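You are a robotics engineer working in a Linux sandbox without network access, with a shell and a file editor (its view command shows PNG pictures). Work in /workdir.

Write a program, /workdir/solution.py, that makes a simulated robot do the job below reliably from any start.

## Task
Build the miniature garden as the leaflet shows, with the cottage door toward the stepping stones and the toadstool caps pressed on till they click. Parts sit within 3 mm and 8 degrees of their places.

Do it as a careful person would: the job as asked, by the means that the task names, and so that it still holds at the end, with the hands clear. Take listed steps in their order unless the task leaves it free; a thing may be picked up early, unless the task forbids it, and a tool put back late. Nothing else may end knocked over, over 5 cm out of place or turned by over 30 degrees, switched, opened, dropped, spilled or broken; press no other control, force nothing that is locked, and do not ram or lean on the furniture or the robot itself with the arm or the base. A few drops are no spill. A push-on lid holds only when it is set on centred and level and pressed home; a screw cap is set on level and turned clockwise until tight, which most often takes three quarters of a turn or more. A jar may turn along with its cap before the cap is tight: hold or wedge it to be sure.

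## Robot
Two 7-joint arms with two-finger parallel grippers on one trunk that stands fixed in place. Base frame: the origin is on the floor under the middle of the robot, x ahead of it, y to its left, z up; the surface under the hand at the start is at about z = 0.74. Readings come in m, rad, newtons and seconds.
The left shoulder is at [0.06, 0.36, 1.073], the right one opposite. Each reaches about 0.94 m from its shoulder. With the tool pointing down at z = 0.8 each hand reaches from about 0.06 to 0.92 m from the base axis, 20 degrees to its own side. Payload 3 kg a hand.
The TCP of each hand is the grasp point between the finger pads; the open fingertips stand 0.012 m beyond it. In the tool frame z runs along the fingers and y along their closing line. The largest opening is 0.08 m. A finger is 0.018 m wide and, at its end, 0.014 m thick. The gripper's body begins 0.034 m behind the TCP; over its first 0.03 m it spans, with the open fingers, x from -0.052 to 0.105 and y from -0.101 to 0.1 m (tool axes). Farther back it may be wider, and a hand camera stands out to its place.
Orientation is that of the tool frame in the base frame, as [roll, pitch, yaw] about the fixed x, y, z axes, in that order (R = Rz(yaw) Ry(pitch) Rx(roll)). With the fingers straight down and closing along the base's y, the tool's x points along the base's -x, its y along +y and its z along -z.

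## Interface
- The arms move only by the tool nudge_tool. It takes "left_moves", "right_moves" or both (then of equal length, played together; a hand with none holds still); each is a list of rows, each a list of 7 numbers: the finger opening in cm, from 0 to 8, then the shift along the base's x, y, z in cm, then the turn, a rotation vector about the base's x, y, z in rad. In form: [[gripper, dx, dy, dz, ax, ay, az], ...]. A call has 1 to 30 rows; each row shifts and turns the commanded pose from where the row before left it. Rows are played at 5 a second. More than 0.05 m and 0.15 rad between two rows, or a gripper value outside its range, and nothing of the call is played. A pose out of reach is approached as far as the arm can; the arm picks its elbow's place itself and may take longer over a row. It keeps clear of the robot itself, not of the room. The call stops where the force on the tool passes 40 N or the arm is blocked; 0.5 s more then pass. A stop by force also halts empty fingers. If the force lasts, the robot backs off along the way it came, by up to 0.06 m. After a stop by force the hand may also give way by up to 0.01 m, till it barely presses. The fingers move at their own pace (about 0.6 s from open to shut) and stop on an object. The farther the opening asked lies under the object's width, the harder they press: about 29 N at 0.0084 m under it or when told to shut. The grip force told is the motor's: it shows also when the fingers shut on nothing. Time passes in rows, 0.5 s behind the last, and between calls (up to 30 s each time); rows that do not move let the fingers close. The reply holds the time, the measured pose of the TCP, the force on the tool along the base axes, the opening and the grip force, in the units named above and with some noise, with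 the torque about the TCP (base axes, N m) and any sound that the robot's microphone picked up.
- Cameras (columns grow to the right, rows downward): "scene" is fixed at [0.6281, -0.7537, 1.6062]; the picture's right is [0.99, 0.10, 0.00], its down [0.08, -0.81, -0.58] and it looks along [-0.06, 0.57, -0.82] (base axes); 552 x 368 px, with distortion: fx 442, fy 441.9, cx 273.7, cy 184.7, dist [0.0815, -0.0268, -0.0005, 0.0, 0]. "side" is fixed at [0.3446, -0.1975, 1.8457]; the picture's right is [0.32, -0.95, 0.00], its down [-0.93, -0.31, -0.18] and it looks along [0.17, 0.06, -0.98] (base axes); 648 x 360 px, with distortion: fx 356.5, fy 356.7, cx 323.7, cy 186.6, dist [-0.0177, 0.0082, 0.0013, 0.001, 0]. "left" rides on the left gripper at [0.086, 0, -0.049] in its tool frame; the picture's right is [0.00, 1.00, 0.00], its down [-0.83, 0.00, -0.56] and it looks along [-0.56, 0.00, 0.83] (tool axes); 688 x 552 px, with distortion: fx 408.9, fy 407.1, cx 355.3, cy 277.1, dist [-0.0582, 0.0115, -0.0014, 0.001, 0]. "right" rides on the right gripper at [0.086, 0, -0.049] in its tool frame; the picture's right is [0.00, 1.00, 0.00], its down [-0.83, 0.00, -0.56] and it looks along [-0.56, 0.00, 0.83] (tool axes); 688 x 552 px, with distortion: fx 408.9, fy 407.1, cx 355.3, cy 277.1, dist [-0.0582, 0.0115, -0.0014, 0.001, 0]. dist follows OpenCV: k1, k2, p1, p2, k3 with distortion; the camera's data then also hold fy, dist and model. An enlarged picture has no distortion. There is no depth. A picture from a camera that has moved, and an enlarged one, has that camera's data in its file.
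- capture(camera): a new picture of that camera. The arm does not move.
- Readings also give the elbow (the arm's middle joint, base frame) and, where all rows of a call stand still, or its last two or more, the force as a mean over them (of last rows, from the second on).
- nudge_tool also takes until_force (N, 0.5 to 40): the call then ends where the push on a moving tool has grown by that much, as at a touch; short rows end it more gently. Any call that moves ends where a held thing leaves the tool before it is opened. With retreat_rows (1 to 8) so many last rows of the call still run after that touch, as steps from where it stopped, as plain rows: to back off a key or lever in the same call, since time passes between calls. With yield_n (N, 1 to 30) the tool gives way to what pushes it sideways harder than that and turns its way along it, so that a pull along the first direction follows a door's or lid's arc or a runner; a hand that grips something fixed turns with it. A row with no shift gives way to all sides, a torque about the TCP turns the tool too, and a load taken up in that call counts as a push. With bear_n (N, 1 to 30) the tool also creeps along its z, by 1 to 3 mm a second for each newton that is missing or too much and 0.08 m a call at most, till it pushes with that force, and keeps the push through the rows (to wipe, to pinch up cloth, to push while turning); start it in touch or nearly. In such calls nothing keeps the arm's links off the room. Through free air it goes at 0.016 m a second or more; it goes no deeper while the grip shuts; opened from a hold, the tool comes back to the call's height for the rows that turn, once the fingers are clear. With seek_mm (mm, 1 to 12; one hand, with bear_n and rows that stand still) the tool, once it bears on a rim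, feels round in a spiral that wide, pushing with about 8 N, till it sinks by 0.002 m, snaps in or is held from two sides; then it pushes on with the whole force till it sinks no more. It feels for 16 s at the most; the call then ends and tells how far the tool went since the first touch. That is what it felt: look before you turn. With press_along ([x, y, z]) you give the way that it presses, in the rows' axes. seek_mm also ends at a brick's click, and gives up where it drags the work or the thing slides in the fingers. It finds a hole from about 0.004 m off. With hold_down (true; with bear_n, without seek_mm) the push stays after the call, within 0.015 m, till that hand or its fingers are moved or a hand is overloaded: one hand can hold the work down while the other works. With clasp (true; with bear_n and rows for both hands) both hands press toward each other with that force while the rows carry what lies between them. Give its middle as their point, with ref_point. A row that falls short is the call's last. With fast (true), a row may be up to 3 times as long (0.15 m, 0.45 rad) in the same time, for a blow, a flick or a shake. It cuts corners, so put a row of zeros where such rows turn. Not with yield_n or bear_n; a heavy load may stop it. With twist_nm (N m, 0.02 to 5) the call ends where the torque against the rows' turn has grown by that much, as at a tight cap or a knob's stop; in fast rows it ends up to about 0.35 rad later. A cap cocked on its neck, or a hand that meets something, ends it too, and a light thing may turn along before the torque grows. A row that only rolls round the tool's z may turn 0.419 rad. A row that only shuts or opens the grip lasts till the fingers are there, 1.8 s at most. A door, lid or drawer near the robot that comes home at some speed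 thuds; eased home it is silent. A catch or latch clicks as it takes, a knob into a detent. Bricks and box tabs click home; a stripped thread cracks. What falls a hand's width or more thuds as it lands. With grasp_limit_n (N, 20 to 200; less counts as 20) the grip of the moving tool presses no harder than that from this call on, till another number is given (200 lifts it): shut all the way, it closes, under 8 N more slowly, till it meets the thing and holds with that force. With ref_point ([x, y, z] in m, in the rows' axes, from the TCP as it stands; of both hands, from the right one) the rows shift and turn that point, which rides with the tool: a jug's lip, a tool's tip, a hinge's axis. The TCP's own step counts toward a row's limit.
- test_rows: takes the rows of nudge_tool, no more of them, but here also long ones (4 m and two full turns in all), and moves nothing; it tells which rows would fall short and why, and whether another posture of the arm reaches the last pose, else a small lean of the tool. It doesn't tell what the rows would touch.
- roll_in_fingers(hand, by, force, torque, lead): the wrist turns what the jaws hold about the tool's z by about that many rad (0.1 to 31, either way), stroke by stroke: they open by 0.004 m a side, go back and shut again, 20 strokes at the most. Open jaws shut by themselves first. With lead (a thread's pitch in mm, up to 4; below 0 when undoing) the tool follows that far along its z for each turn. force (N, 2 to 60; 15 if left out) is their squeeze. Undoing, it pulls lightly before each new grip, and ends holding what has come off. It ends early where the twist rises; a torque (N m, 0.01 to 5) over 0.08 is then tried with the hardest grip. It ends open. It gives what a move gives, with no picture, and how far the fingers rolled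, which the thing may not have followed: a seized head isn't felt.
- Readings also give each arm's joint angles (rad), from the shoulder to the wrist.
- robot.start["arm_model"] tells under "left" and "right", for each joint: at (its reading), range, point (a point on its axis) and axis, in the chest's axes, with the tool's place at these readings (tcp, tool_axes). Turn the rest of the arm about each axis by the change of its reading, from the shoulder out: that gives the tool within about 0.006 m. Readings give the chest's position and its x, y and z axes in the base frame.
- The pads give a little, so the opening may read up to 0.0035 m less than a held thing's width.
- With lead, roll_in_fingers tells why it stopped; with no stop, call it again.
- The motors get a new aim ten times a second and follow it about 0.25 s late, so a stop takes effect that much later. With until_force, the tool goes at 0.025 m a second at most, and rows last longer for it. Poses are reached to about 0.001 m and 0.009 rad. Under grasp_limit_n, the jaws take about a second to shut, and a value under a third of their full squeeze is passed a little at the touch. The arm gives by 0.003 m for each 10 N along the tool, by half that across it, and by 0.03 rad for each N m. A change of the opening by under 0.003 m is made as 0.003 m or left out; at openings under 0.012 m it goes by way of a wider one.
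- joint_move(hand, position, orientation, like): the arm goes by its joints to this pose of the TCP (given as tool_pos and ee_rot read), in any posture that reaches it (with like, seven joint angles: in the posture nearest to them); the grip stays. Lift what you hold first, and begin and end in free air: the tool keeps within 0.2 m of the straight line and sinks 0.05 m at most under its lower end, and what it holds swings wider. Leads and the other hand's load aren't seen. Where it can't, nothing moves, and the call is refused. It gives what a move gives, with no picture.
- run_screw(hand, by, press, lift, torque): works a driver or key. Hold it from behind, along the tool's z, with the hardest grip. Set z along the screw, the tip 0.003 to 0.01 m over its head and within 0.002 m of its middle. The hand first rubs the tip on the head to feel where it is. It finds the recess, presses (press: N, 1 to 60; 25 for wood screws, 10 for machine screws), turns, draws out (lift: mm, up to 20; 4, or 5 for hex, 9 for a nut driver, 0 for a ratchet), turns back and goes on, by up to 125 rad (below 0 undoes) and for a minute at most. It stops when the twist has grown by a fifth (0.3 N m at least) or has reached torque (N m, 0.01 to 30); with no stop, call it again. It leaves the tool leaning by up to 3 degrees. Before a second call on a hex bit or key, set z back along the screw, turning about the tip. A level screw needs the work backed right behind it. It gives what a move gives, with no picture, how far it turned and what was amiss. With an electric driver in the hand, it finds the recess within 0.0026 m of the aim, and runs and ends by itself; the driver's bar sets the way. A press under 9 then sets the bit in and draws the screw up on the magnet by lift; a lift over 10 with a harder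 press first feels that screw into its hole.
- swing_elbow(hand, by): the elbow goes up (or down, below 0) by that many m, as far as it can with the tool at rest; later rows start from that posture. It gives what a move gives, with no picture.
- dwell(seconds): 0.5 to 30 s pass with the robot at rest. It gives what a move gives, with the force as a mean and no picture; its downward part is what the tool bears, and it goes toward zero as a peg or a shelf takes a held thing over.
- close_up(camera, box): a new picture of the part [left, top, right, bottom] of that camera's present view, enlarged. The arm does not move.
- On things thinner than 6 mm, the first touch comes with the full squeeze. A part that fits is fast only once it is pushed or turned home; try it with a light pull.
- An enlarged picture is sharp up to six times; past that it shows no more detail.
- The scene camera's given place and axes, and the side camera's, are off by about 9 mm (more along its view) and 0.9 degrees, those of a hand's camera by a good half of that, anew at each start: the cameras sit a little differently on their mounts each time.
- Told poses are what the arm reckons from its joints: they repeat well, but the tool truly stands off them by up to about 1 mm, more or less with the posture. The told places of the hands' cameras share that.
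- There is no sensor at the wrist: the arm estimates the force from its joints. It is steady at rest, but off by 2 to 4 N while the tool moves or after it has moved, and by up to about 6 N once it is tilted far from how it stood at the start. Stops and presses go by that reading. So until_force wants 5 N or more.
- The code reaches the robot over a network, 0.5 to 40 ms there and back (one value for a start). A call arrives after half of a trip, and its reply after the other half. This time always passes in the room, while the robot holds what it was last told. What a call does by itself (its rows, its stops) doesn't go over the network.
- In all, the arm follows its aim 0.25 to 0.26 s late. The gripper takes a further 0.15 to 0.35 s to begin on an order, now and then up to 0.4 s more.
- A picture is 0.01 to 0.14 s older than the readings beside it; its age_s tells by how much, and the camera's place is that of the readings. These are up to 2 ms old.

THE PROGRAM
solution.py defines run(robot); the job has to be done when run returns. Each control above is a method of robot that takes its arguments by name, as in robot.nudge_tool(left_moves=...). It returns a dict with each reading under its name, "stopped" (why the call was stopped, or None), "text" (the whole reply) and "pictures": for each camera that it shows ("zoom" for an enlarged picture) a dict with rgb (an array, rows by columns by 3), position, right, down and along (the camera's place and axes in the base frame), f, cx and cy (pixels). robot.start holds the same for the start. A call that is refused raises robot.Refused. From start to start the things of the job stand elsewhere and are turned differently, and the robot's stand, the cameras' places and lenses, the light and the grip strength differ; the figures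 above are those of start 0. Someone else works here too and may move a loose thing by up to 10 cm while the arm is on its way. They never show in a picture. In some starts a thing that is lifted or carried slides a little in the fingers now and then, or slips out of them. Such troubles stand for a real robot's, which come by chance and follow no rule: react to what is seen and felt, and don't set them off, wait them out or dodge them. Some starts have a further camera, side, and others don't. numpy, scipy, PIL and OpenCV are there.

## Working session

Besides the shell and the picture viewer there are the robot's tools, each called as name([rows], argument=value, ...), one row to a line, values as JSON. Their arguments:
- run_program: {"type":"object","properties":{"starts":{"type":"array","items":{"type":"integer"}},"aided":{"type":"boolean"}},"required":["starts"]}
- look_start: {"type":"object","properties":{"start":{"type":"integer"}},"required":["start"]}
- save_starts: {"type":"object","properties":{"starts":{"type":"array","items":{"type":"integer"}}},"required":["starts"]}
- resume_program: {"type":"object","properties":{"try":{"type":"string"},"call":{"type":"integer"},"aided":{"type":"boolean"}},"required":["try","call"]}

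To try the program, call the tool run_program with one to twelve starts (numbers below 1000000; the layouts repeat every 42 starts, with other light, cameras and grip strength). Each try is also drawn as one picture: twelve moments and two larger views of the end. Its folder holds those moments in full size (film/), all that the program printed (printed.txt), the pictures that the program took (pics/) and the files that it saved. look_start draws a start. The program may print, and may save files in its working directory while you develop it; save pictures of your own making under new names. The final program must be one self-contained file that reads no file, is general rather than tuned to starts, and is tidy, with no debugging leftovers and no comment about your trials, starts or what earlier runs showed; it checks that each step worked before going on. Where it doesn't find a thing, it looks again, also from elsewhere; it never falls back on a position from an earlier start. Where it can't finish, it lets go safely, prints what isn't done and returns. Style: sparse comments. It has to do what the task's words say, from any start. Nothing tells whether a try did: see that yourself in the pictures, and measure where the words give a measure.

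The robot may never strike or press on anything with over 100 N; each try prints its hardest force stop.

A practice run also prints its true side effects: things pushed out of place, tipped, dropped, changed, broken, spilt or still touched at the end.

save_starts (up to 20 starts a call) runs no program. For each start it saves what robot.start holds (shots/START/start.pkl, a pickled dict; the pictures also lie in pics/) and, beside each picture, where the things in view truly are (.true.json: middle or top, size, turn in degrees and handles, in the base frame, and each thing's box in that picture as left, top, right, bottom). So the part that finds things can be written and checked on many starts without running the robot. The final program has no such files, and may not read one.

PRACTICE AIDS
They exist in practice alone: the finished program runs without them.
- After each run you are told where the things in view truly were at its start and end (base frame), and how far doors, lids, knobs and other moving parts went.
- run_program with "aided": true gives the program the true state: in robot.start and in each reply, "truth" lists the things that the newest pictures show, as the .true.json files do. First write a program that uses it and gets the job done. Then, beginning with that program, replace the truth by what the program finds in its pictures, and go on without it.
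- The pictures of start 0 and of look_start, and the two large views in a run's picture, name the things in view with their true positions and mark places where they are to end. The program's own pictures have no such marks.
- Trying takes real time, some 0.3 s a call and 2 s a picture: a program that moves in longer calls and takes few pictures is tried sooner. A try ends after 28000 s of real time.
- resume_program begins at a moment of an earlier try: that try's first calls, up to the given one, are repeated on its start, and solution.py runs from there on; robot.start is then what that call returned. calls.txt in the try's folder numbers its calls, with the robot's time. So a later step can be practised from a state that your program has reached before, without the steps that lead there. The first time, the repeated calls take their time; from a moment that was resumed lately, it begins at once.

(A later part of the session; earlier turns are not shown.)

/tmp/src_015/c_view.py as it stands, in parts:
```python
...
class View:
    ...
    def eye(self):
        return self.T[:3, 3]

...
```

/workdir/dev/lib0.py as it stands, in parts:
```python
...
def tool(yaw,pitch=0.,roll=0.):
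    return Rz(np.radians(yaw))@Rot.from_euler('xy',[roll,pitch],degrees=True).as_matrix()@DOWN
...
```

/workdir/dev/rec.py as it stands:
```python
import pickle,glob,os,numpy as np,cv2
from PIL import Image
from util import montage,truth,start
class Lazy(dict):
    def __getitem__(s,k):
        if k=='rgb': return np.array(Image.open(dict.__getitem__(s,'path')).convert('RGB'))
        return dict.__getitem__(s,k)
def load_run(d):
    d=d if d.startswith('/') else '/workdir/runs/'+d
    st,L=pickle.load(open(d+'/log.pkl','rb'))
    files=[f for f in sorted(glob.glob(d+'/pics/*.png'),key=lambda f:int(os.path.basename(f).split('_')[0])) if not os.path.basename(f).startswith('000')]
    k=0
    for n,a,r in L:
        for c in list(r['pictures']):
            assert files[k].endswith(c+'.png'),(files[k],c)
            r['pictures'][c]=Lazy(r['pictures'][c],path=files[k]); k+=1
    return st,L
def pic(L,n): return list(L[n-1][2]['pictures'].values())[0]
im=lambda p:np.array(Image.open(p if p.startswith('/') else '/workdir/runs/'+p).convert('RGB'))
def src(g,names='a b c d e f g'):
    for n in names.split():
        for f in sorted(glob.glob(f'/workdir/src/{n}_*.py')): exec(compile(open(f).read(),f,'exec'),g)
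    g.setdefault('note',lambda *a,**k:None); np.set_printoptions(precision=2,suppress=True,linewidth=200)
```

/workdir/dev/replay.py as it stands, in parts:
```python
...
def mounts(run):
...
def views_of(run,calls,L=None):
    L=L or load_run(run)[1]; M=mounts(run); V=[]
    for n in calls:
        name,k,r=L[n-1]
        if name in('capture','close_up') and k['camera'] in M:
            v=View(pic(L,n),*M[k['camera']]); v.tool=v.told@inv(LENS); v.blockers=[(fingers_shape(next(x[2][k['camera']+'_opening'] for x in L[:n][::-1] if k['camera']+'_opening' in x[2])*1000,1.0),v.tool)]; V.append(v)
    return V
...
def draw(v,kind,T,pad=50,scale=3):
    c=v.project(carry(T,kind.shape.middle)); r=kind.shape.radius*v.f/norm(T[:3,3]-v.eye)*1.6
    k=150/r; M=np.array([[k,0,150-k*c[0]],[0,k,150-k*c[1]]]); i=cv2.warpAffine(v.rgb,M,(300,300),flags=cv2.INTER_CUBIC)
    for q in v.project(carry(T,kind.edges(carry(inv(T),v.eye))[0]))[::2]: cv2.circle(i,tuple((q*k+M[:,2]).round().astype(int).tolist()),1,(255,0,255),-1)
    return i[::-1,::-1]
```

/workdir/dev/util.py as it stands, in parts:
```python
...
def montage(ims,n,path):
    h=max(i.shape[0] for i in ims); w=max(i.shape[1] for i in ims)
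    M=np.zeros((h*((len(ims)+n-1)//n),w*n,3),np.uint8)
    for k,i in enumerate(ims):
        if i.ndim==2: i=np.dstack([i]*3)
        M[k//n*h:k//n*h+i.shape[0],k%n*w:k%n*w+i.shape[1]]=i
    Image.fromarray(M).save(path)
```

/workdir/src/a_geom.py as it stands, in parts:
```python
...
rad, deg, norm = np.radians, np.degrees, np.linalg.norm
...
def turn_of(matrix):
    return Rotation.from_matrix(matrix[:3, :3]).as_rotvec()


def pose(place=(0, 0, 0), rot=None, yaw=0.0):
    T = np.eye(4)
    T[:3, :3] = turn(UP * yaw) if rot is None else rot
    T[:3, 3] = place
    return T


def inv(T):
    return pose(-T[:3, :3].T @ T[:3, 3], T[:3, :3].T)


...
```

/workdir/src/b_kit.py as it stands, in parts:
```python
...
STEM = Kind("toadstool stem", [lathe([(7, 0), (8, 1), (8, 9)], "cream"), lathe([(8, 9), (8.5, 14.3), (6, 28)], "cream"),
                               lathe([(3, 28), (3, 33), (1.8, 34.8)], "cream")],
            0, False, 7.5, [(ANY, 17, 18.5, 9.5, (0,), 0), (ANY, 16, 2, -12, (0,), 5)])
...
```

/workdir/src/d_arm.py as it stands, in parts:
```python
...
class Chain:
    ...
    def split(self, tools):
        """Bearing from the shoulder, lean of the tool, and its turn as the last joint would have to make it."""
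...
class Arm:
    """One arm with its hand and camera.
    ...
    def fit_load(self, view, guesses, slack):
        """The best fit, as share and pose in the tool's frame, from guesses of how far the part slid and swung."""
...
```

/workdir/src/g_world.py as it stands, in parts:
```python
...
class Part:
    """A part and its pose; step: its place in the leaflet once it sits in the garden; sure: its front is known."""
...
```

View /tmp/m.png

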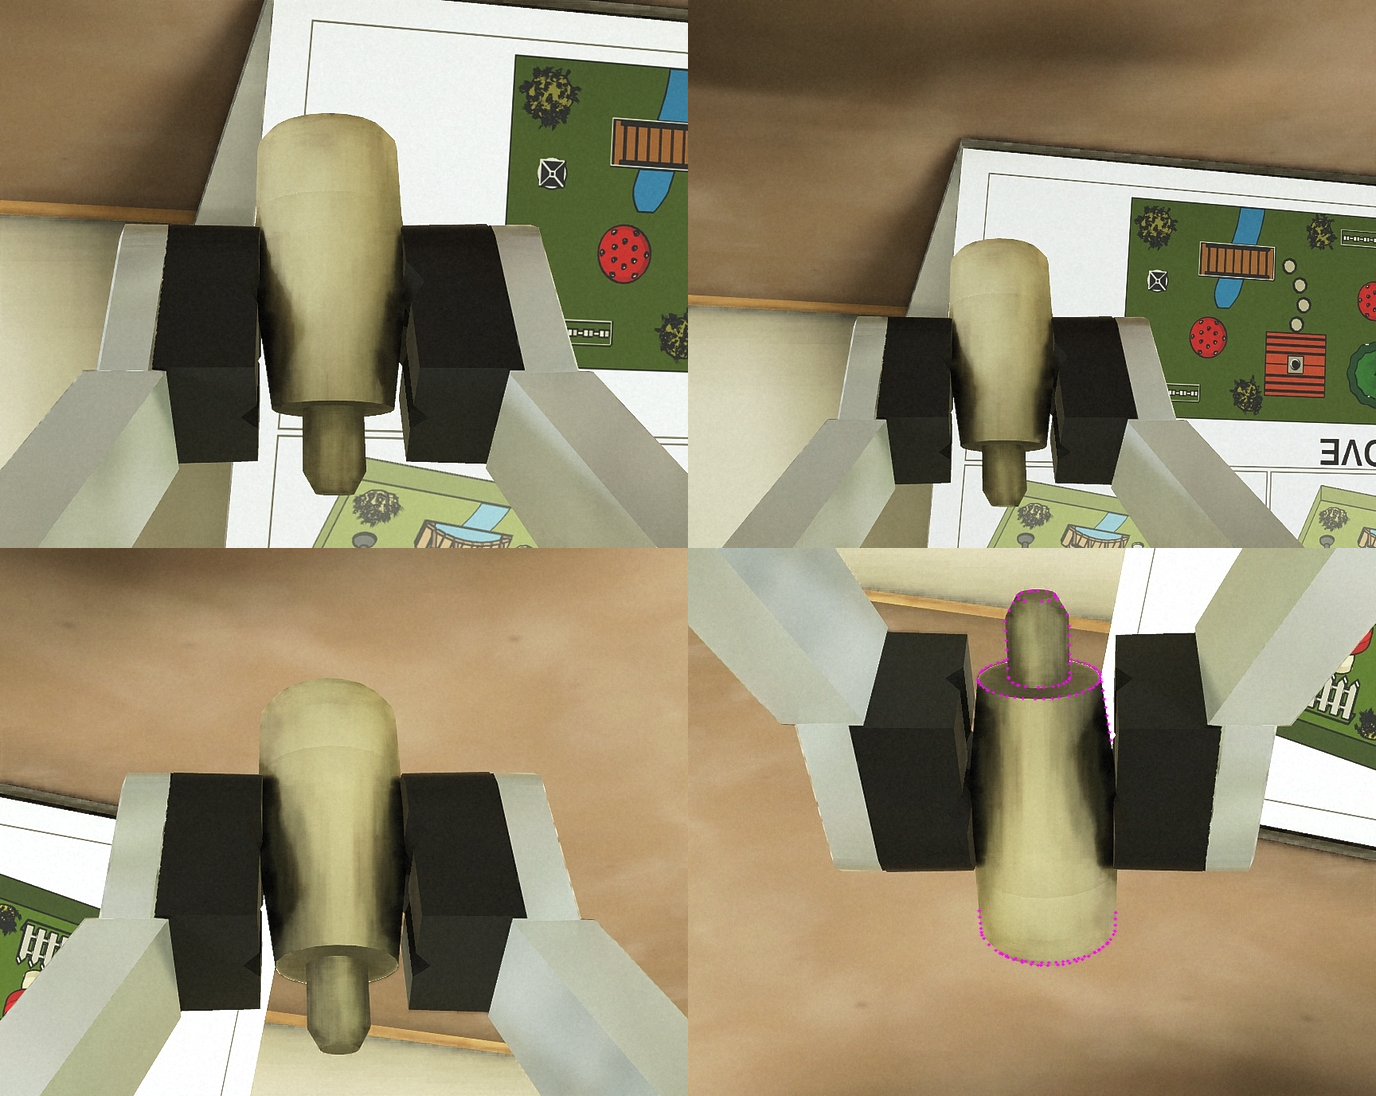

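```bash
cd /workdir/dev; cat > t_load.py <<'E'
from replay import *
run='016_start52'
st,L=load_run(run)
M=mounts(run)
def tool_at(n,side):
    r=next(x[2] for x in L[:n][::-1] if side+'_tool_pos' in x[2])
    return pose(np.array(r[side+'_tool_pos'])*1000+M[side][1],Rotation.from_euler('xyz',r[side+'_ee_rot']).as_matrix())
held=inv(tool_at(236,'right'))@pose((804.26,-243.64,739.42))
class A: pass
a=A(); a.part=Part(STEM,np.eye(4)); a.held=held
ims=[]
for v in views_of(run,(238,239),L):
    print(v.tool[:3,3]-tool_at(237,'right')[:3,3])
    for sl,sw in itertools.product((0,8),(0,-.12,.12,-.25,.25,-.5,.5)):
        s,h=Arm.fit_load(a,v,[(sl,sw)],2 if sw or sl else 1)
        print(sl,sw,round(s,2),h[:3,3]-held[:3,3],deg(turn_of(h@inv(held))))
        if sl==0: ims.append(draw(v,STEM,v.tool@h))
montage(ims,7,'/tmp/m.png')
E
python3 t_load.py
```

```text
[-0.16  0.64 -0.55]
0 0 0.85 [ 0.14  0.92 -0.86] [-0.1  -0.04  0.16]
0 -0.12 0.87 [-0.5   0.91 -0.75] [-0.15 -4.36  0.26]
0 0.12 0.84 [ 0.18  0.91 -0.88] [-0.09  0.05  0.14]
0 -0.25 0.85 [-0.43  0.92 -1.03] [-0.16 -5.81  0.29]
0 0.25 0.79 [ 3.05  0.75 -2.37] [ 0.19  9.02 -0.19]
0 -0.5 0.78 [-2.34  0.8  -0.49] [ -0.2  -16.13   0.26]
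0 0.5 0.62 [ 7.87  0.33 -4.83] [ 0.41 21.37 -0.4 ]
8 0 0.84 [-0.02  0.91 -0.73] [-0.09  0.14  0.12]
8 -0.12 0.73 [-11.55   0.28   7.97] [ -0.51 -15.38   0.1 ]
8 0.12 0.81 [-0.07  0.79  0.15] [ 0.01  5.5  -0.11]
8 -0.25 0.71 [-13.91   0.24   9.09] [ -0.52 -22.73  -0.04]
8 0.25 0.69 [ 0.99  0.88 -0.  ] [-0.4  10.74  0.31]
8 -0.5 0.73 [-12.7    0.16   7.52] [ -0.36 -25.67  -0.02]
8 0.5 0.62 [ 8.57  0.07 -5.39] [ 0.03 25.58 -0.06]
[-0.06  0.64 -0.55]
0 0 0.84 [ 0.06  0.9  -0.82] [-0.14 -0.12  0.18]
0 -0.12 0.84 [ 0.16  0.89 -1.02] [-0.13 -1.03  0.21]
0 0.12 0.83 [ 0.11  0.89 -0.85] [-0.14 -0.05  0.17]
0 -0.25 0.84 [-0.52  0.88 -1.02] [-0.21 -6.34  0.32]
0 0.25 0.77 [ 3.18  0.66 -2.43] [ 0.26  9.31 -0.26]
0 -0.5 0.7 [-7.09  0.42  2.43] [ -0.52 -26.44   0.  ]
0 0.5 0.66 [ 8.11  0.15 -4.31] [ 0.25 25.66 -0.32]
8 0 0.8 [-0.13  0.9  -0.64] [-0.14  0.13  0.16]
8 -0.12 0.7 [-12.59   0.33   8.57] [ -0.72 -18.27   0.07]
8 0.12 0.8 [-0.29  0.79  0.39] [-0.29  6.42  0.19]
8 -0.25 0.66 [-12.92   0.24   8.34] [ -0.51 -21.39  -0.01]
8 0.25 0.68 [ 1.35  0.9  -0.07] [-0.51 12.66  0.44]
8 -0.5 0.66 [-12.18   0.45   8.82] [ -0.53 -29.76  -0.07]
8 0.5 0.56 [13.9  -0.22 -0.45] [ 0.26 25.66 -0.3 ]
```

```bash
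cd /workdir; cat runs/016_start53/printed.txt; grep -n "STEP\|MISHAP" runs/016_start53/notes.txt | tail -12; awk '/STEP 12/{f=1} f' runs/016_start53/notes.txt | cut -c1-170 | awk '{k=$1" "$2" "$3" "$4; c[k]++; if (c[k]<=3) print}' | head -120
```

```text
Trying again: the toadstool cap is not where it was.
The toadstool cap has left its place.
A toadstool cap was pressed on, but no click was heard.
The garden is built.
VERDICT ok 0 [2.1 0.  1. ]
real time 1813 cpu 269
135:176 STEP 8 picket fence
146:193 STEP 9 picket fence
157:211 STEP 10 toadstool stem
168:227 STEP 11 toadstool stem
180:245 STEP 12 toadstool cap
192:264 STEP 13 toadstool cap
195:266 MISHAP the toadstool cap is not where it was
201:272 STEP 13 toadstool cap
215:297 STEP 13 toadstool cap
282:331 STEP 13 toadstool cap
300:355 STEP 13 toadstool cap
320:384 STEP 13 toadstool cap
245 STEP 12 toadstool cap
245 chosen 0.09 ('right', array([ 761.6 , -423.96,  739.95]), (32, 10.5, 0, 0, 0))
247 refit toadstool cap [ 761.64 -424.27  739.98] [ 0.04 -0.31  0.03] [0. 0. 0.] 0.93
250 grip 30.8 32 [-0.6  0.5 -1. ] [-0.41 -0.17 -0.26]
252 held [-0.12 -0.59  0.04] [-0.09 -0.29  0.  ] tilt 0.56 0.9
254 refit toadstool stem [743.19 -83.86 750.07] [-0.72  0.45 -0.06] [-0. -0.  0.] 0.94
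256 held [ 0.39 -0.23  0.01] [0.12 0.63 0.03] tilt 0.26 0.85
257 hover [ 0.27  0.2  10.39] [-1.   1.2  1.7]
258 down [0.82 0.38 0.59] [-1.4  0.1  8.3] 
259 press [1.28 0.57 0.19] [-1.7  0.2 14.1] 
260 press [ 1.18  0.77 -1.01] [-1.9  0.7 19. ] snap
264 refit toadstool cap [743.28 -83.41 777.87] [-0.02  0.35 -0.2 ] [-0.17  0.14  0.  ] 0.94
264 STEP 13 toadstool cap
264 chosen 0.01 ('right', array([ 842.7 , -426.18,  739.95]), (32, 10.5, 0, 0, 0))
266 refit toadstool cap [ 842.95 -425.27  739.99] [0.25 0.91 0.03] [ 0. -0.  0.] 0.38
266 MISHAP the toadstool cap is not where it was
272 lawn [1086. -314.  740.] -95.0 0.21
272 lawn [1074. -269.  740.] 125.0 0.2
272 lawn [ 765. -740.  740.] 10.0 0.27
272 sighting toadstool cap [ 908.02 -372.17  757.88] -53.37 168.49 1.08
272 sighting toadstool cap [ 913.39 -370.11  739.7 ] 5.0 0.0 1.57
272 STEP 13 toadstool cap
272 chosen inf None
276 refit toadstool cap [ 913.23 -369.79  739.81] [-0.16  0.33  0.11] [ 0. -0. -0.] 0.93
276 chosen 13.63 ('right', array([ 913.23, -369.79,  739.81]), (32, 10.5, 50, 0, 0))
279 refit toadstool cap [ 912.73 -370.5   739.72] [-0.5  -0.71 -0.09] [-0.  0.  0.] 0.94
282 grip 30.8 32 [ 0.3 -0.2  2.3] [ 0.17 -0.68 -0.43]
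284 held [-0.4   0.61  0.03] [-0.06  0.08 -0.11] tilt 0.09 0.94
284 stage 2.55 [510.    40.   742.37] 0.0
287 hover [-0.44  0.44 26.64] [-2.8  2.8 -1.4]
288 down [-0.04  0.34 -2.86] [-1.8  2.6  0.3] snap
297 lawn [ 654. -107.  740.] -175.0 0.49
297 lawn [618. 337. 740.] -110.0 0.24
297 lawn [ 654. -110.  740.] -175.0 0.44
297 sighting toadstool cap [509.82  39.59 739.87] 5.0 0.0 1.53
297 STEP 13 toadstool cap
297 chosen 0.01 ('right', array([509.82,  39.59, 739.87]), (32, 10.5, 0, 0, 0))
299 refit toadstool cap [509.89  39.34 739.91] [ 0.07 -0.26  0.03] [-0. -0. -0.] 0.95
302 grip 30.8 32 [-0.6  0.5 -0.7] [-0.34 -0.08 -0.18]
304 held [-0.25 -0.2   0.55] [ 0.03  0.44 -0.  ] tilt 0.44 0.92
306 refit toadstool stem [ 597.91 -136.17  750.12] [-0.55 -0.14 -0.12] [-0. -0.  0.] 0.93
308 held [0.24 0.42 0.12] [-0.09  0.11  0.  ] tilt 0.07 0.82
309 hover [0.03 0.84 9.1 ] [-0.3  1.1  1.8]
310 down [ 0.99  1.04 -0.09] [-2.8  0.7  9. ] 
311 press [ 1.03  0.72 -1.1 ] [-3.7  0.1 16.4] snap
315 refit toadstool cap [ 597.78 -136.09  778.15] [-0.23  0.16  0.03] [-0.01 -0.04  0.  ] 0.61
321 lawn [ 654. -107.  740.] -175.0 0.51
321 lawn [ 654. -107.  740.] -175.0 0.66
321 base [ 0.02  0.65 -0.45] -0.03 0.76
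321 refit fir top [ 752.9  -143.2   803.51] [0.58 0.19 0.02] [ 0.   -0.05  0.01] 0.9
321 refit chimney [ 677.91 -146.27  809.08] [ 0.44 -0.3  -0.08] [-0.08 -0.33  0.21] 0.81
321 refit lamp post [548.68 -98.64 749.14] [ 0.29  0.05 -0.73] [-0.11  0.12  0.07] 0.82
321 refit footbridge [615.39 -71.09 749.21] [ 0.46  0.16 -0.2 ] [ 0.24 -0.07 -0.1 ] 0.62
321 refit picket fence [734.66 -33.24 749.03] [ 0.25  0.56 -0.42] [-0.05 -0.07  0.14] 0.75
321 refit picket fence [ 569.47 -182.63  749.5 ] [ 0.01 -0.29 -0.47] [-1.36 -0.25  0.06] 0.75
321 refit toadstool cap [743.56 -83.21 777.64] [ 0.26 -0.4   0.22] [-0.06 -0.3  -0.  ] 0.84
321 refit toadstool cap [ 598.32 -136.92  778.07] [ 0.54 -1.52  0.36] [ 0.16 -0.02 -0.  ] 0.42
325 base [ 0.03 -0.22  0.26] 0.06 0.82
325 refit toadstool cap [ 597.93 -135.3   777.72] [ 0.11  0.33 -0.24] [-0.11  0.07  0.  ] 0.37
325 refit toadstool cap [ 597.77 -135.19  777.81] [-0.04  0.44 -0.15] [-0.22 -0.85 -0.  ] 0.39
325 refit toadstool cap [ 597.65 -134.63  777.64] [-0.16  0.21 -0.4 ] [0.04 0.02 0.  ] 0.39
331 lawn [ 654. -107.  740.] -175.0 0.6
331 lawn [ 654. -107.  740.] -175.0 0.57
331 lawn [ 654. -110.  740.] -175.0 0.54
331 sighting toadstool cap [ 591.6  -119.04  773.72] -135.01 91.6 1.16
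331 sighting toadstool cap [ 592.11 -118.94  773.01] -133.56 90.44 1.22
331 doubtful toadstool cap [ 592.53 -118.6   771.8 ] 65.89 1.29
331 STEP 13 toadstool cap
331 chosen inf None
335 refit toadstool cap [ 592.31 -118.23  771.66] [-0.23  0.36 -0.14] [2.2  1.25 0.46] 0.88
335 chosen 9.16 ('right', array([ 592.31, -118.23,  771.66]), (32, 10.5, 70, 0, 0))
337 refit toadstool cap [ 592.47 -118.34  771.88] [ 0.17 -0.11  0.22] [-0.46 -0.21  0.12] 0.93
340 grip 31.2 32 [ 0.  -0.5  1.3] [-0.62  0.2   0.12]
342 held [ 0.19 -0.39  0.62] [0.02 2.12 0.04] tilt 61.28 0.92
342 stage 3.56 [510.    40.   745.39] 16.0
345 hover [ 0.37 -0.02 26.14] [-1.7  2.  -0.5]
346 stopped stopped in row 6 (right hand): the force on the tool changed by as much as was asked; the commanded pose now lies on the row's line, as far along as the tool 
346 down [ 1.07  0.78 22.04] [-2.6  2.5  0.8] snap
355 lawn [ 654. -107.  740.] -175.0 0.5
355 lawn [621. 337. 740.] -110.0 0.23
355 lawn [ 654. -110.  740.] -175.0 0.45
355 sighting toadstool cap [512.1   26.86 755.28] 48.57 86.62 1.22
355 sighting toadstool cap [512.1   26.86 755.28] 48.57 86.62 1.22
355 sighting toadstool cap [513.16  18.26 755.71] -132.91 88.26 1.1
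355 doubtful toadstool cap [512.56  27.26 754.  ] 72.17 1.4
355 STEP 13 toadstool cap
355 chosen inf None
357 swing [ 0.07  0.48  0.58  2.1  -0.42  0.68  0.29] [ 0.65  0.4  -0.    2.12 -0.01  0.62  0.01]
362 refit toadstool cap [512.11  27.8  753.52] [-0.45  0.54 -0.48] [0.18 0.32 0.57] 0.78
362 chosen 3.44 ('left', array([512.11,  27.8 , 753.52]), (32, 10.5, -60, 0, 0))
364 refit toadstool cap [512.03  27.44 754.03] [-0.08 -0.37  0.51] [-0.56  0.44  1.41] 0.72
367 grip 31.2 32 [ 0.1 -0.7  1.3] [ 0.43  0.22 -0.19]
370 held [ 0.79  0.37 -0.53] [-0.17  2.28  0.67] tilt 74.97 0.83
370 stage 4.55 [510.    40.   748.46] 32.0
371 swing [-0.52  0.84  0.96  2.21 -0.27  0.47 -1.46] [ 0.49  0.48  0.02  2.15  0.92  0.69 -2.26]
374 hover [-0.36 -0.1  26.78] [0.4 0.1 0.4]
375 stopped stopped in row 8 (left hand): the force on the tool changed by as much as was asked; the commanded pose now lies on the row's line, as far along as the tool g
375 down [-0.35 -0.17 18.1 ] [-0.2  0.7  1. ] 
384 lawn [ 654. -107.  740.] -175.0 0.54
384 lawn [ 651. -107.  740.] -175.0 0.43
384 lawn [ 654. -110.  740.] -175.0 0.43
384 sighting toadstool cap [507.02  37.28 754.87] 21.26 89.55 1.06
384 sighting toadstool cap [507.03  38.57 756.16] 23.88 90.25 1.02
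384 sighting toadstool cap [507.02  37.28 754.87] 21.26 89.55 1.06
384 doubtful toadstool cap [507.74  37.67 753.44] 73.3 1.19
384 STEP 13 toadstool cap
384 chosen 8.27 ('left', array([507.74,  37.67, 753.44]), (32, 10.5, -35, 0, 0))
386 refit toadstool cap [507.79  37.53 753.84] [ 0.05 -0.14  0.4 ] [-0.35  0.97 -0.48] 0.9
389 grip 31.2 32 [ 0.8 -1.7 -1.5] [-0.06  0.51 -0.37]
392 held [ 1.67 -0.05 -0.67] [ 0.1  -0.86 -0.16] tilt 72.48 0.78
393 swing [ 1.2   0.79 -0.48  1.8  -0.46  0.23  1.28] [ 0.79  0.72 -0.03  1.73 -1.05  0.41  1.63]
396 refit toadstool stem [ 597.95 -135.31  750.02] [0.01 0.4  0.09] [-0.  0. -0.] 0.64
398 held [ 0.22 -0.07 -0.35] [-0.02  0.61  0.03] tilt 0.5 0.75
399 hover [-0.72 -0.02  9.61] [-0.2  1.  -1.1]
400 down [-0.19  0.17 -0.49] [-0.6  0.2  5.3] 
401 press [-0.07 -0.08 -0.68] [-1.7  1.2 13.5] 
402 press [ 0.53 -0.38 -2.68] [-2.9  2.9 17.8] 
403 press [ 0.33 -0.48 -2.78] [-1.1  2.6 22. ] 
404 press [ 0.13 -0.78 -2.88] [-2.   3.9 25.1] 
405 press [-0.27 -0.78 -8.28] [-1.1  2.  19.2] 
```

```bash
cd /workdir; cat > dev/stat.py <<'E'
import glob,re,sys,numpy as np,collections
pat=sys.argv[1:]
D=collections.defaultdict(list); H=[]
for p in pat:
  for f in sorted(glob.glob(f'/workdir/runs/{p}*/notes.txt')):
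    kind=None; stage=False
    for l in open(f):
        w=l.split()
        if len(w)<2: continue
        if w[1]=='STEP': kind=' '.join(w[3:]); stage=False
        if w[1]=='stage': stage=True
        v=[np.array(x.split(),float) for x in re.findall(r'\[([-\d\. e]*)\]',l)] if w[1] in('down','held') else None
        if w[1]=='down' and not stage: D[kind].append((v[0][2],f.split('/')[-2],w[0],v[1][2]))
        if w[1]=='held': H.append((kind,float(w[-1]),np.linalg.norm(v[0]),v[0][1],v[1],f.split('/')[-2],w[0]))
for k,d in D.items():
    z=np.array([x[0] for x in d]); print(k,len(z),np.percentile(z,[5,25,50,75,95]).round(1),[(x[0],x[1],x[2],x[3]) for x in d if x[0]<-2.5][:8])
for k in D:
    h=[x for x in H if x[0]==k]; s=np.array([x[1] for x in h if x[2]<4]); y=np.array([x[3] for x in h if x[2]<4])
    print(k,'near',np.percentile(s,[0,5,25,50]).round(2),'y',np.percentile(y,[0,5,50,95,100]).round(1),'far',[(x[1],round(x[2]),x[5][1:3]+x[5][9:],x[6]) for x in h if x[2]>=4])
E
python3 dev/stat.py 014 015 016
```

```text
fir trunk 23 [-1.1 -0.8 -0.6 -0.5 -0.1] []
lower fir tier 27 [-0.9 -0.7 -0.3  0.2 42.4] []
cottage roof 27 [-0.2 -0.   0.1  0.8 12.5] []
lamp post 22 [-0.9 -0.6 -0.6 -0.4 -0.1] []
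footbridge 21 [-0.4 -0.3 -0.2 -0.   0.1] []
toadstool cap 40 [-0.7  0.4  0.6  1.   1.3] [(np.float64(-4.78), '016_start52', '308', np.float64(-1.4)), (np.float64(-3.83), '016_start52', '375', np.float64(4.0))]
cottage 28 [-1.1 -0.7 -0.5  1.  12.4] []
fir top 20 [-0.6 -0.3 -0.   0.2  0.5] []
chimney 20 [-0.6 -0.4 -0.1  0.2  0.4] []
picket fence 41 [-0.7 -0.3  0.   0.3  7.3] []
toadstool stem 37 [-1.2 -0.8 -0.6 -0.4  8.1] [(np.float64(-4.59), '016_start52', '255', np.float64(0.1))]
fir trunk near [0.88 0.91 0.93 0.94] y [-1.1 -0.9  0.   0.6  0.8] far [(0.92, 7, '1515', '46'), (0.93, 17, '1654', '46')]
lower fir tier near [0.76 0.79 0.81 0.82] y [-0.8 -0.7  0.   0.4  0.6] far [(0.83, 6, '1515', '411'), (0.79, 5, '1515', '468'), (0.8, 7, '1515', '525')]
cottage roof near [0.82 0.87 0.92 0.95] y [-1.1 -0.5  0.   0.5  1.1] far [(0.77, 5, '1515', '583'), (0.91, 7, '1515', '602'), (0.92, 8, '1515', '653'), (0.92, 7, '1515', '704'), (0.92, 7, '1515', '755'), (0.92, 7, '1515', '806'), (0.94, 7, '1515', '857'), (0.92, 7, '1515', '908'), (0.93, 8, '1515', '959'), (0.91, 7, '1515', '1010'), (0.92, 7, '1515', '1061'), (0.92, 7, '1515', '1112'), (0.92, 7, '1515', '1163'), (0.94, 8, '1515', '1214'), (0.86, 7, '1515', '1265'), (0.92, 7, '1515', '1316')]
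lamp post near [0.81 0.84 0.92 0.94] y [-0.6 -0.4  0.1  0.5  1. ] far []
footbridge near [0.82 0.85 0.9  0.91] y [-1.  -0.7  0.   0.9  1. ] far []
toadstool cap near [0.73 0.82 0.85 0.88] y [-1.  -0.5 -0.   0.7  1.1] far [(0.74, 7, '1413', '474')]
cottage near [0.73 0.87 0.9  0.93] y [-0.9 -0.4  0.   0.5  0.9] far [(0.91, 10, '1515', '104'), (0.88, 7, '1515', '124'), (0.96, 5, '1515', '206'), (0.92, 6, '1515', '226'), (0.91, 7, '1515', '279'), (0.89, 6, '1515', '332')]
fir top near [0.81 0.86 0.88 0.9 ] y [-0.7 -0.4 -0.   0.6  0.7] far []
chimney near [0.82 0.82 0.84 0.87] y [-1.  -0.5 -0.   0.6  0.7] far []
picket fence near [0.68 0.84 0.91 0.95] y [-1.  -0.7  0.   0.8  1. ] far [(0.62, 13, '145', '247'), (0.85, 5, '1514', '293')]
toadstool stem near [0.64 0.73 0.88 0.91] y [-0.7 -0.4  0.   0.7  1. ] far [(0.68, 25, '1652', '239')]
```

```bash
cd /workdir/dev; python3 -c "
from rec import *
import cv2, numpy as np
st,L=load_run('016_start53')
import glob
fs=['306_refit','308_held','315_refit','321_refit','325_refit','335_refit','396_refit','398_held']
fs=[f'../runs/016_start53/dbg_{f}.jpg' for f in fs]+sorted(glob.glob('../runs/016_start53/dbg_4[0-9]*'))[:4]
ims=[cv2.resize(cv2.imread(f),(480,385)) for f in fs]
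for i,f in zip(ims,fs): cv2.putText(i,f[-14:],(5,20),0,0.7,(0,255,255),2)
while len(ims)<12: ims.append(ims[0]*0)
cv2.imwrite('/tmp/m.png',np.vstack([np.hstack(ims[k:k+4]) for k in (0,4,8)]))
for n in list(range(305,318))+list(range(398,425)):
    if n>len(L): break
    r=L[n-1][2]; s='right' if n<350 else 'left'; print(n,L[n-1][0],r.get(s+'_tool_pos'),r.get(s+'_opening'),r.get(s+'_ft_force'),r.get('heard'),[ (t['name'][-4:],t.get('centre'),t.get('tilt')) for t in r.get('truth',[]) if 'toad' in t['name'] and t['centre'][0]<0.65] if L[n-1][0]!='nudge_tool' else '')
"; tail -22 ../runs/016_start53/notes.txt | cut -c1-160
```

```text
305 nudge_tool [0.5971, -0.1365, 0.8408] 0.0308 [-0.3, 0.2, 1.0] None 
306 close_up None None None None [('stem', [0.598, -0.137, 0.767], 0), (' cap', [0.597, -0.137, 0.835], 1)]
307 close_up None None None None [('stem', [0.598, -0.137, 0.767], 0), (' cap', [0.597, -0.137, 0.836], 1)]
308 close_up None None None None [('stem', [0.598, -0.137, 0.767], 0), (' cap', [0.597, -0.137, 0.836], 1)]
309 nudge_tool [0.5972, -0.1361, 0.8026] 0.0308 [-0.3, 1.1, 1.8] None 
310 nudge_tool [0.5981, -0.1359, 0.7934] 0.0308 [-2.8, 0.7, 9.0] None 
311 nudge_tool [0.5982, -0.1362, 0.7924] 0.0308 [-3.7, 0.1, 16.4] snap 
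312 nudge_tool [0.598, -0.1362, 0.7928] 0.0308 [-1.5, 1.4, 1.0] None 
313 nudge_tool [0.598, -0.1362, 0.7927] 0.0376 [-1.2, 1.4, -0.9] None 
314 nudge_tool [0.598, -0.1359, 0.865] 0.0376 [0.1, 0.4, 0.7] None 
315 close_up None None None None [('stem', [0.595, -0.128, 0.767], 64), (' cap', [0.589, -0.111, 0.776], 64)]
316 nudge_tool [0.6319, -0.1174, 0.96] 0.0802 [-0.6, 0.3, 1.1] None 
317 capture None None None None [('stem', [0.595, -0.128, 0.767], 64), (' cap', [0.589, -0.111, 0.776], 64)]
398 close_up None None None None [('stem', [0.582, -0.137, 0.809], 2), (' cap', [0.583, -0.137, 0.829], 2)]
399 nudge_tool [0.5983, -0.1359, 0.8044] 0.0312 [-0.2, 1.0, -1.1] None 
400 nudge_tool [0.5988, -0.1357, 0.7943] 0.0312 [-0.6, 0.2, 5.3] None 
401 nudge_tool [0.599, -0.136, 0.7941] 0.0312 [-1.7, 1.2, 13.5] None 
402 nudge_tool [0.5996, -0.1363, 0.7921] 0.0312 [-2.9, 2.9, 17.8] None 
403 nudge_tool [0.5994, -0.1364, 0.792] 0.0308 [-1.1, 2.6, 22.0] None 
404 nudge_tool [0.5992, -0.1367, 0.7919] 0.0308 [-2.0, 3.9, 25.1] None 
405 nudge_tool [0.5988, -0.1367, 0.7865] 0.0312 [-1.1, 2.0, 19.2] None 
406 nudge_tool [0.5989, -0.1368, 0.7864] 0.0312 [-2.1, 3.0, 22.9] None 
407 nudge_tool [0.599, -0.1363, 0.7849] 0.0315 [-1.6, 0.8, 24.4] None 
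408 nudge_tool [0.5982, -0.1355, 0.7849] 0.0312 [1.4, 0.7, -2.0] None 
409 nudge_tool [0.5985, -0.1362, 0.7849] 0.038 [0.6, 0.5, -1.3] None 
410 nudge_tool [0.582, -0.1346, 0.8514] 0.038 [-0.4, 0.3, 0.1] None 
411 close_up None None None None [('stem', [0.598, -0.137, 0.767], 0), (' cap', [0.598, -0.137, 0.788], 0)]
412 nudge_tool [0.5977, -0.1358, 0.8392] 0.0 [0.2, -0.9, 2.4] None 
413 nudge_tool [0.5977, -0.1356, 0.8125] 0.0 [-0.5, -1.5, 2.1] None 
414 nudge_tool [0.5992, -0.1364, 0.8088] 0.0 [-1.0, 0.0, 8.2] None 
415 nudge_tool [0.5997, -0.1371, 0.8084] 0.0 [-1.6, 0.7, 14.1] None 
416 nudge_tool [0.6002, -0.1372, 0.8082] 0.0 [-2.0, 0.9, 21.6] None 
417 nudge_tool [0.5998, -0.1374, 0.8082] 0.0 [-1.6, 1.3, 25.5] None 
418 nudge_tool [0.5992, -0.1369, 0.8081] 0.0 [-1.7, 1.0, 28.8] None 
419 nudge_tool [0.5993, -0.1369, 0.808] 0.0 [-2.0, 1.1, 31.5] None 
420 nudge_tool [0.5983, -0.1355, 0.8398] 0.0 [-0.2, -0.8, 0.0] None 
421 nudge_tool [0.6352, -0.0936, 0.9604] 0.0802 [-0.5, 0.3, -1.1] None 
422 capture None None None None [('stem', [0.598, -0.137, 0.767], 0), (' cap', [0.598, -0.137, 0.788], 0)]
423 nudge_tool [0.6369, -0.1238, 0.9606] 0.0802 [-0.7, 0.1, 0.2] None 
424 capture None None None None [('stem', [0.598, -0.137, 0.767], 0), (' cap', [0.598, -0.137, 0.788], 0)]
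430 refit footbridge [614.9  -72.71 749.07] [ 0.58 -0.35 -0.63] [ 9.07 -5.56  0.77] 0.37
430 refit footbridge [615.24 -72.65 749.71] [ 0.18 -0.1   0.  ] [-0.05 -0.31  0.11] 0.35
430 refit footbridge [615.28 -72.69 749.82] [ 0.22 -0.14  0.12] [-0.18 -0.47  0.19] 0.35
430 refit footbridge [615.84 -72.33 749.48] [ 0.04  0.02 -0.23] [ 0.32 -0.43 -0.24] 0.41
430 refit footbridge [615.86 -72.31 749.44] [ 0.06  0.05 -0.26] [ 0.41 -0.54 -0.21] 0.41
430 refit footbridge [616.05 -71.94 749.84] [-0.29 -0.13  0.14] [-0.46  0.24 -0.36] 0.3
430 refit footbridge [616.1  -71.39 749.55] [-0.24  0.42 -0.15] [11.81 -0.21  2.75] 0.36
430 refit footbridge [614.05 -72.11 748.55] [-2.5  -1.04 -1.16] [0.58 0.32 0.21] 0.36
430 refit footbridge [616.29 -71.06 749.1 ] [-0.25  0.01 -0.61] [ 2.05 -1.77  1.23] 0.35
430 refit footbridge [617.93 -67.94 747.71] [ 1.59  2.39 -1.99] [-1.97  0.3  -0.39] 0.35
430 refit footbridge [616.43 -70.25 749.31] [ 0.08  0.08 -0.39] [-7.36 -2.26 -1.26] 0.37
430 refit footbridge [616.16 -69.71 749.63] [ 0.36  0.08 -0.07] [ 0.26 -0.06 -0.05] 0.35
430 refit footbridge [615.18 -69.43 750.4 ] [-0.62  0.36  0.69] [-14.86   3.09  -0.55] 0.46
436 lawn [ 654. -107.  740.] -175.0 0.64
436 base [-0.22 -0.07 -0.06] -0.09 0.71
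436 refit picket fence [734.56 -33.13 748.94] [ 0.4   0.13 -0.23] [-0.97  0.12 -0.2 ] 0.6
440 base [ 0.07  0.   -0.08] 0.0 0.74
440 refit picket fence [733.83 -33.39 749.65] [-0.41 -0.13  0.55] [ 0.23 -0.01 -0.09] 0.75
440 refit picket fence [733.82 -33.4  749.63] [-0.41 -0.14  0.53] [ 0.23 -0.01 -0.08] 0.75
440 refit picket fence [ 569.29 -182.44  749.66] [0.28 0.18 0.09] [ 0.13 -0.   -0.07] 0.67
440 refit toadstool cap [743.14 -83.28 778.24] [ 0.01 -0.04  0.53] [ 0.09 -0.33 -0.  ] 0.8
440 refit toadstool cap [ 598.15 -136.3   777.39] [ 0.6  -0.75 -0.2 ] [-0.26  0.12 -0.  ] 0.75
```

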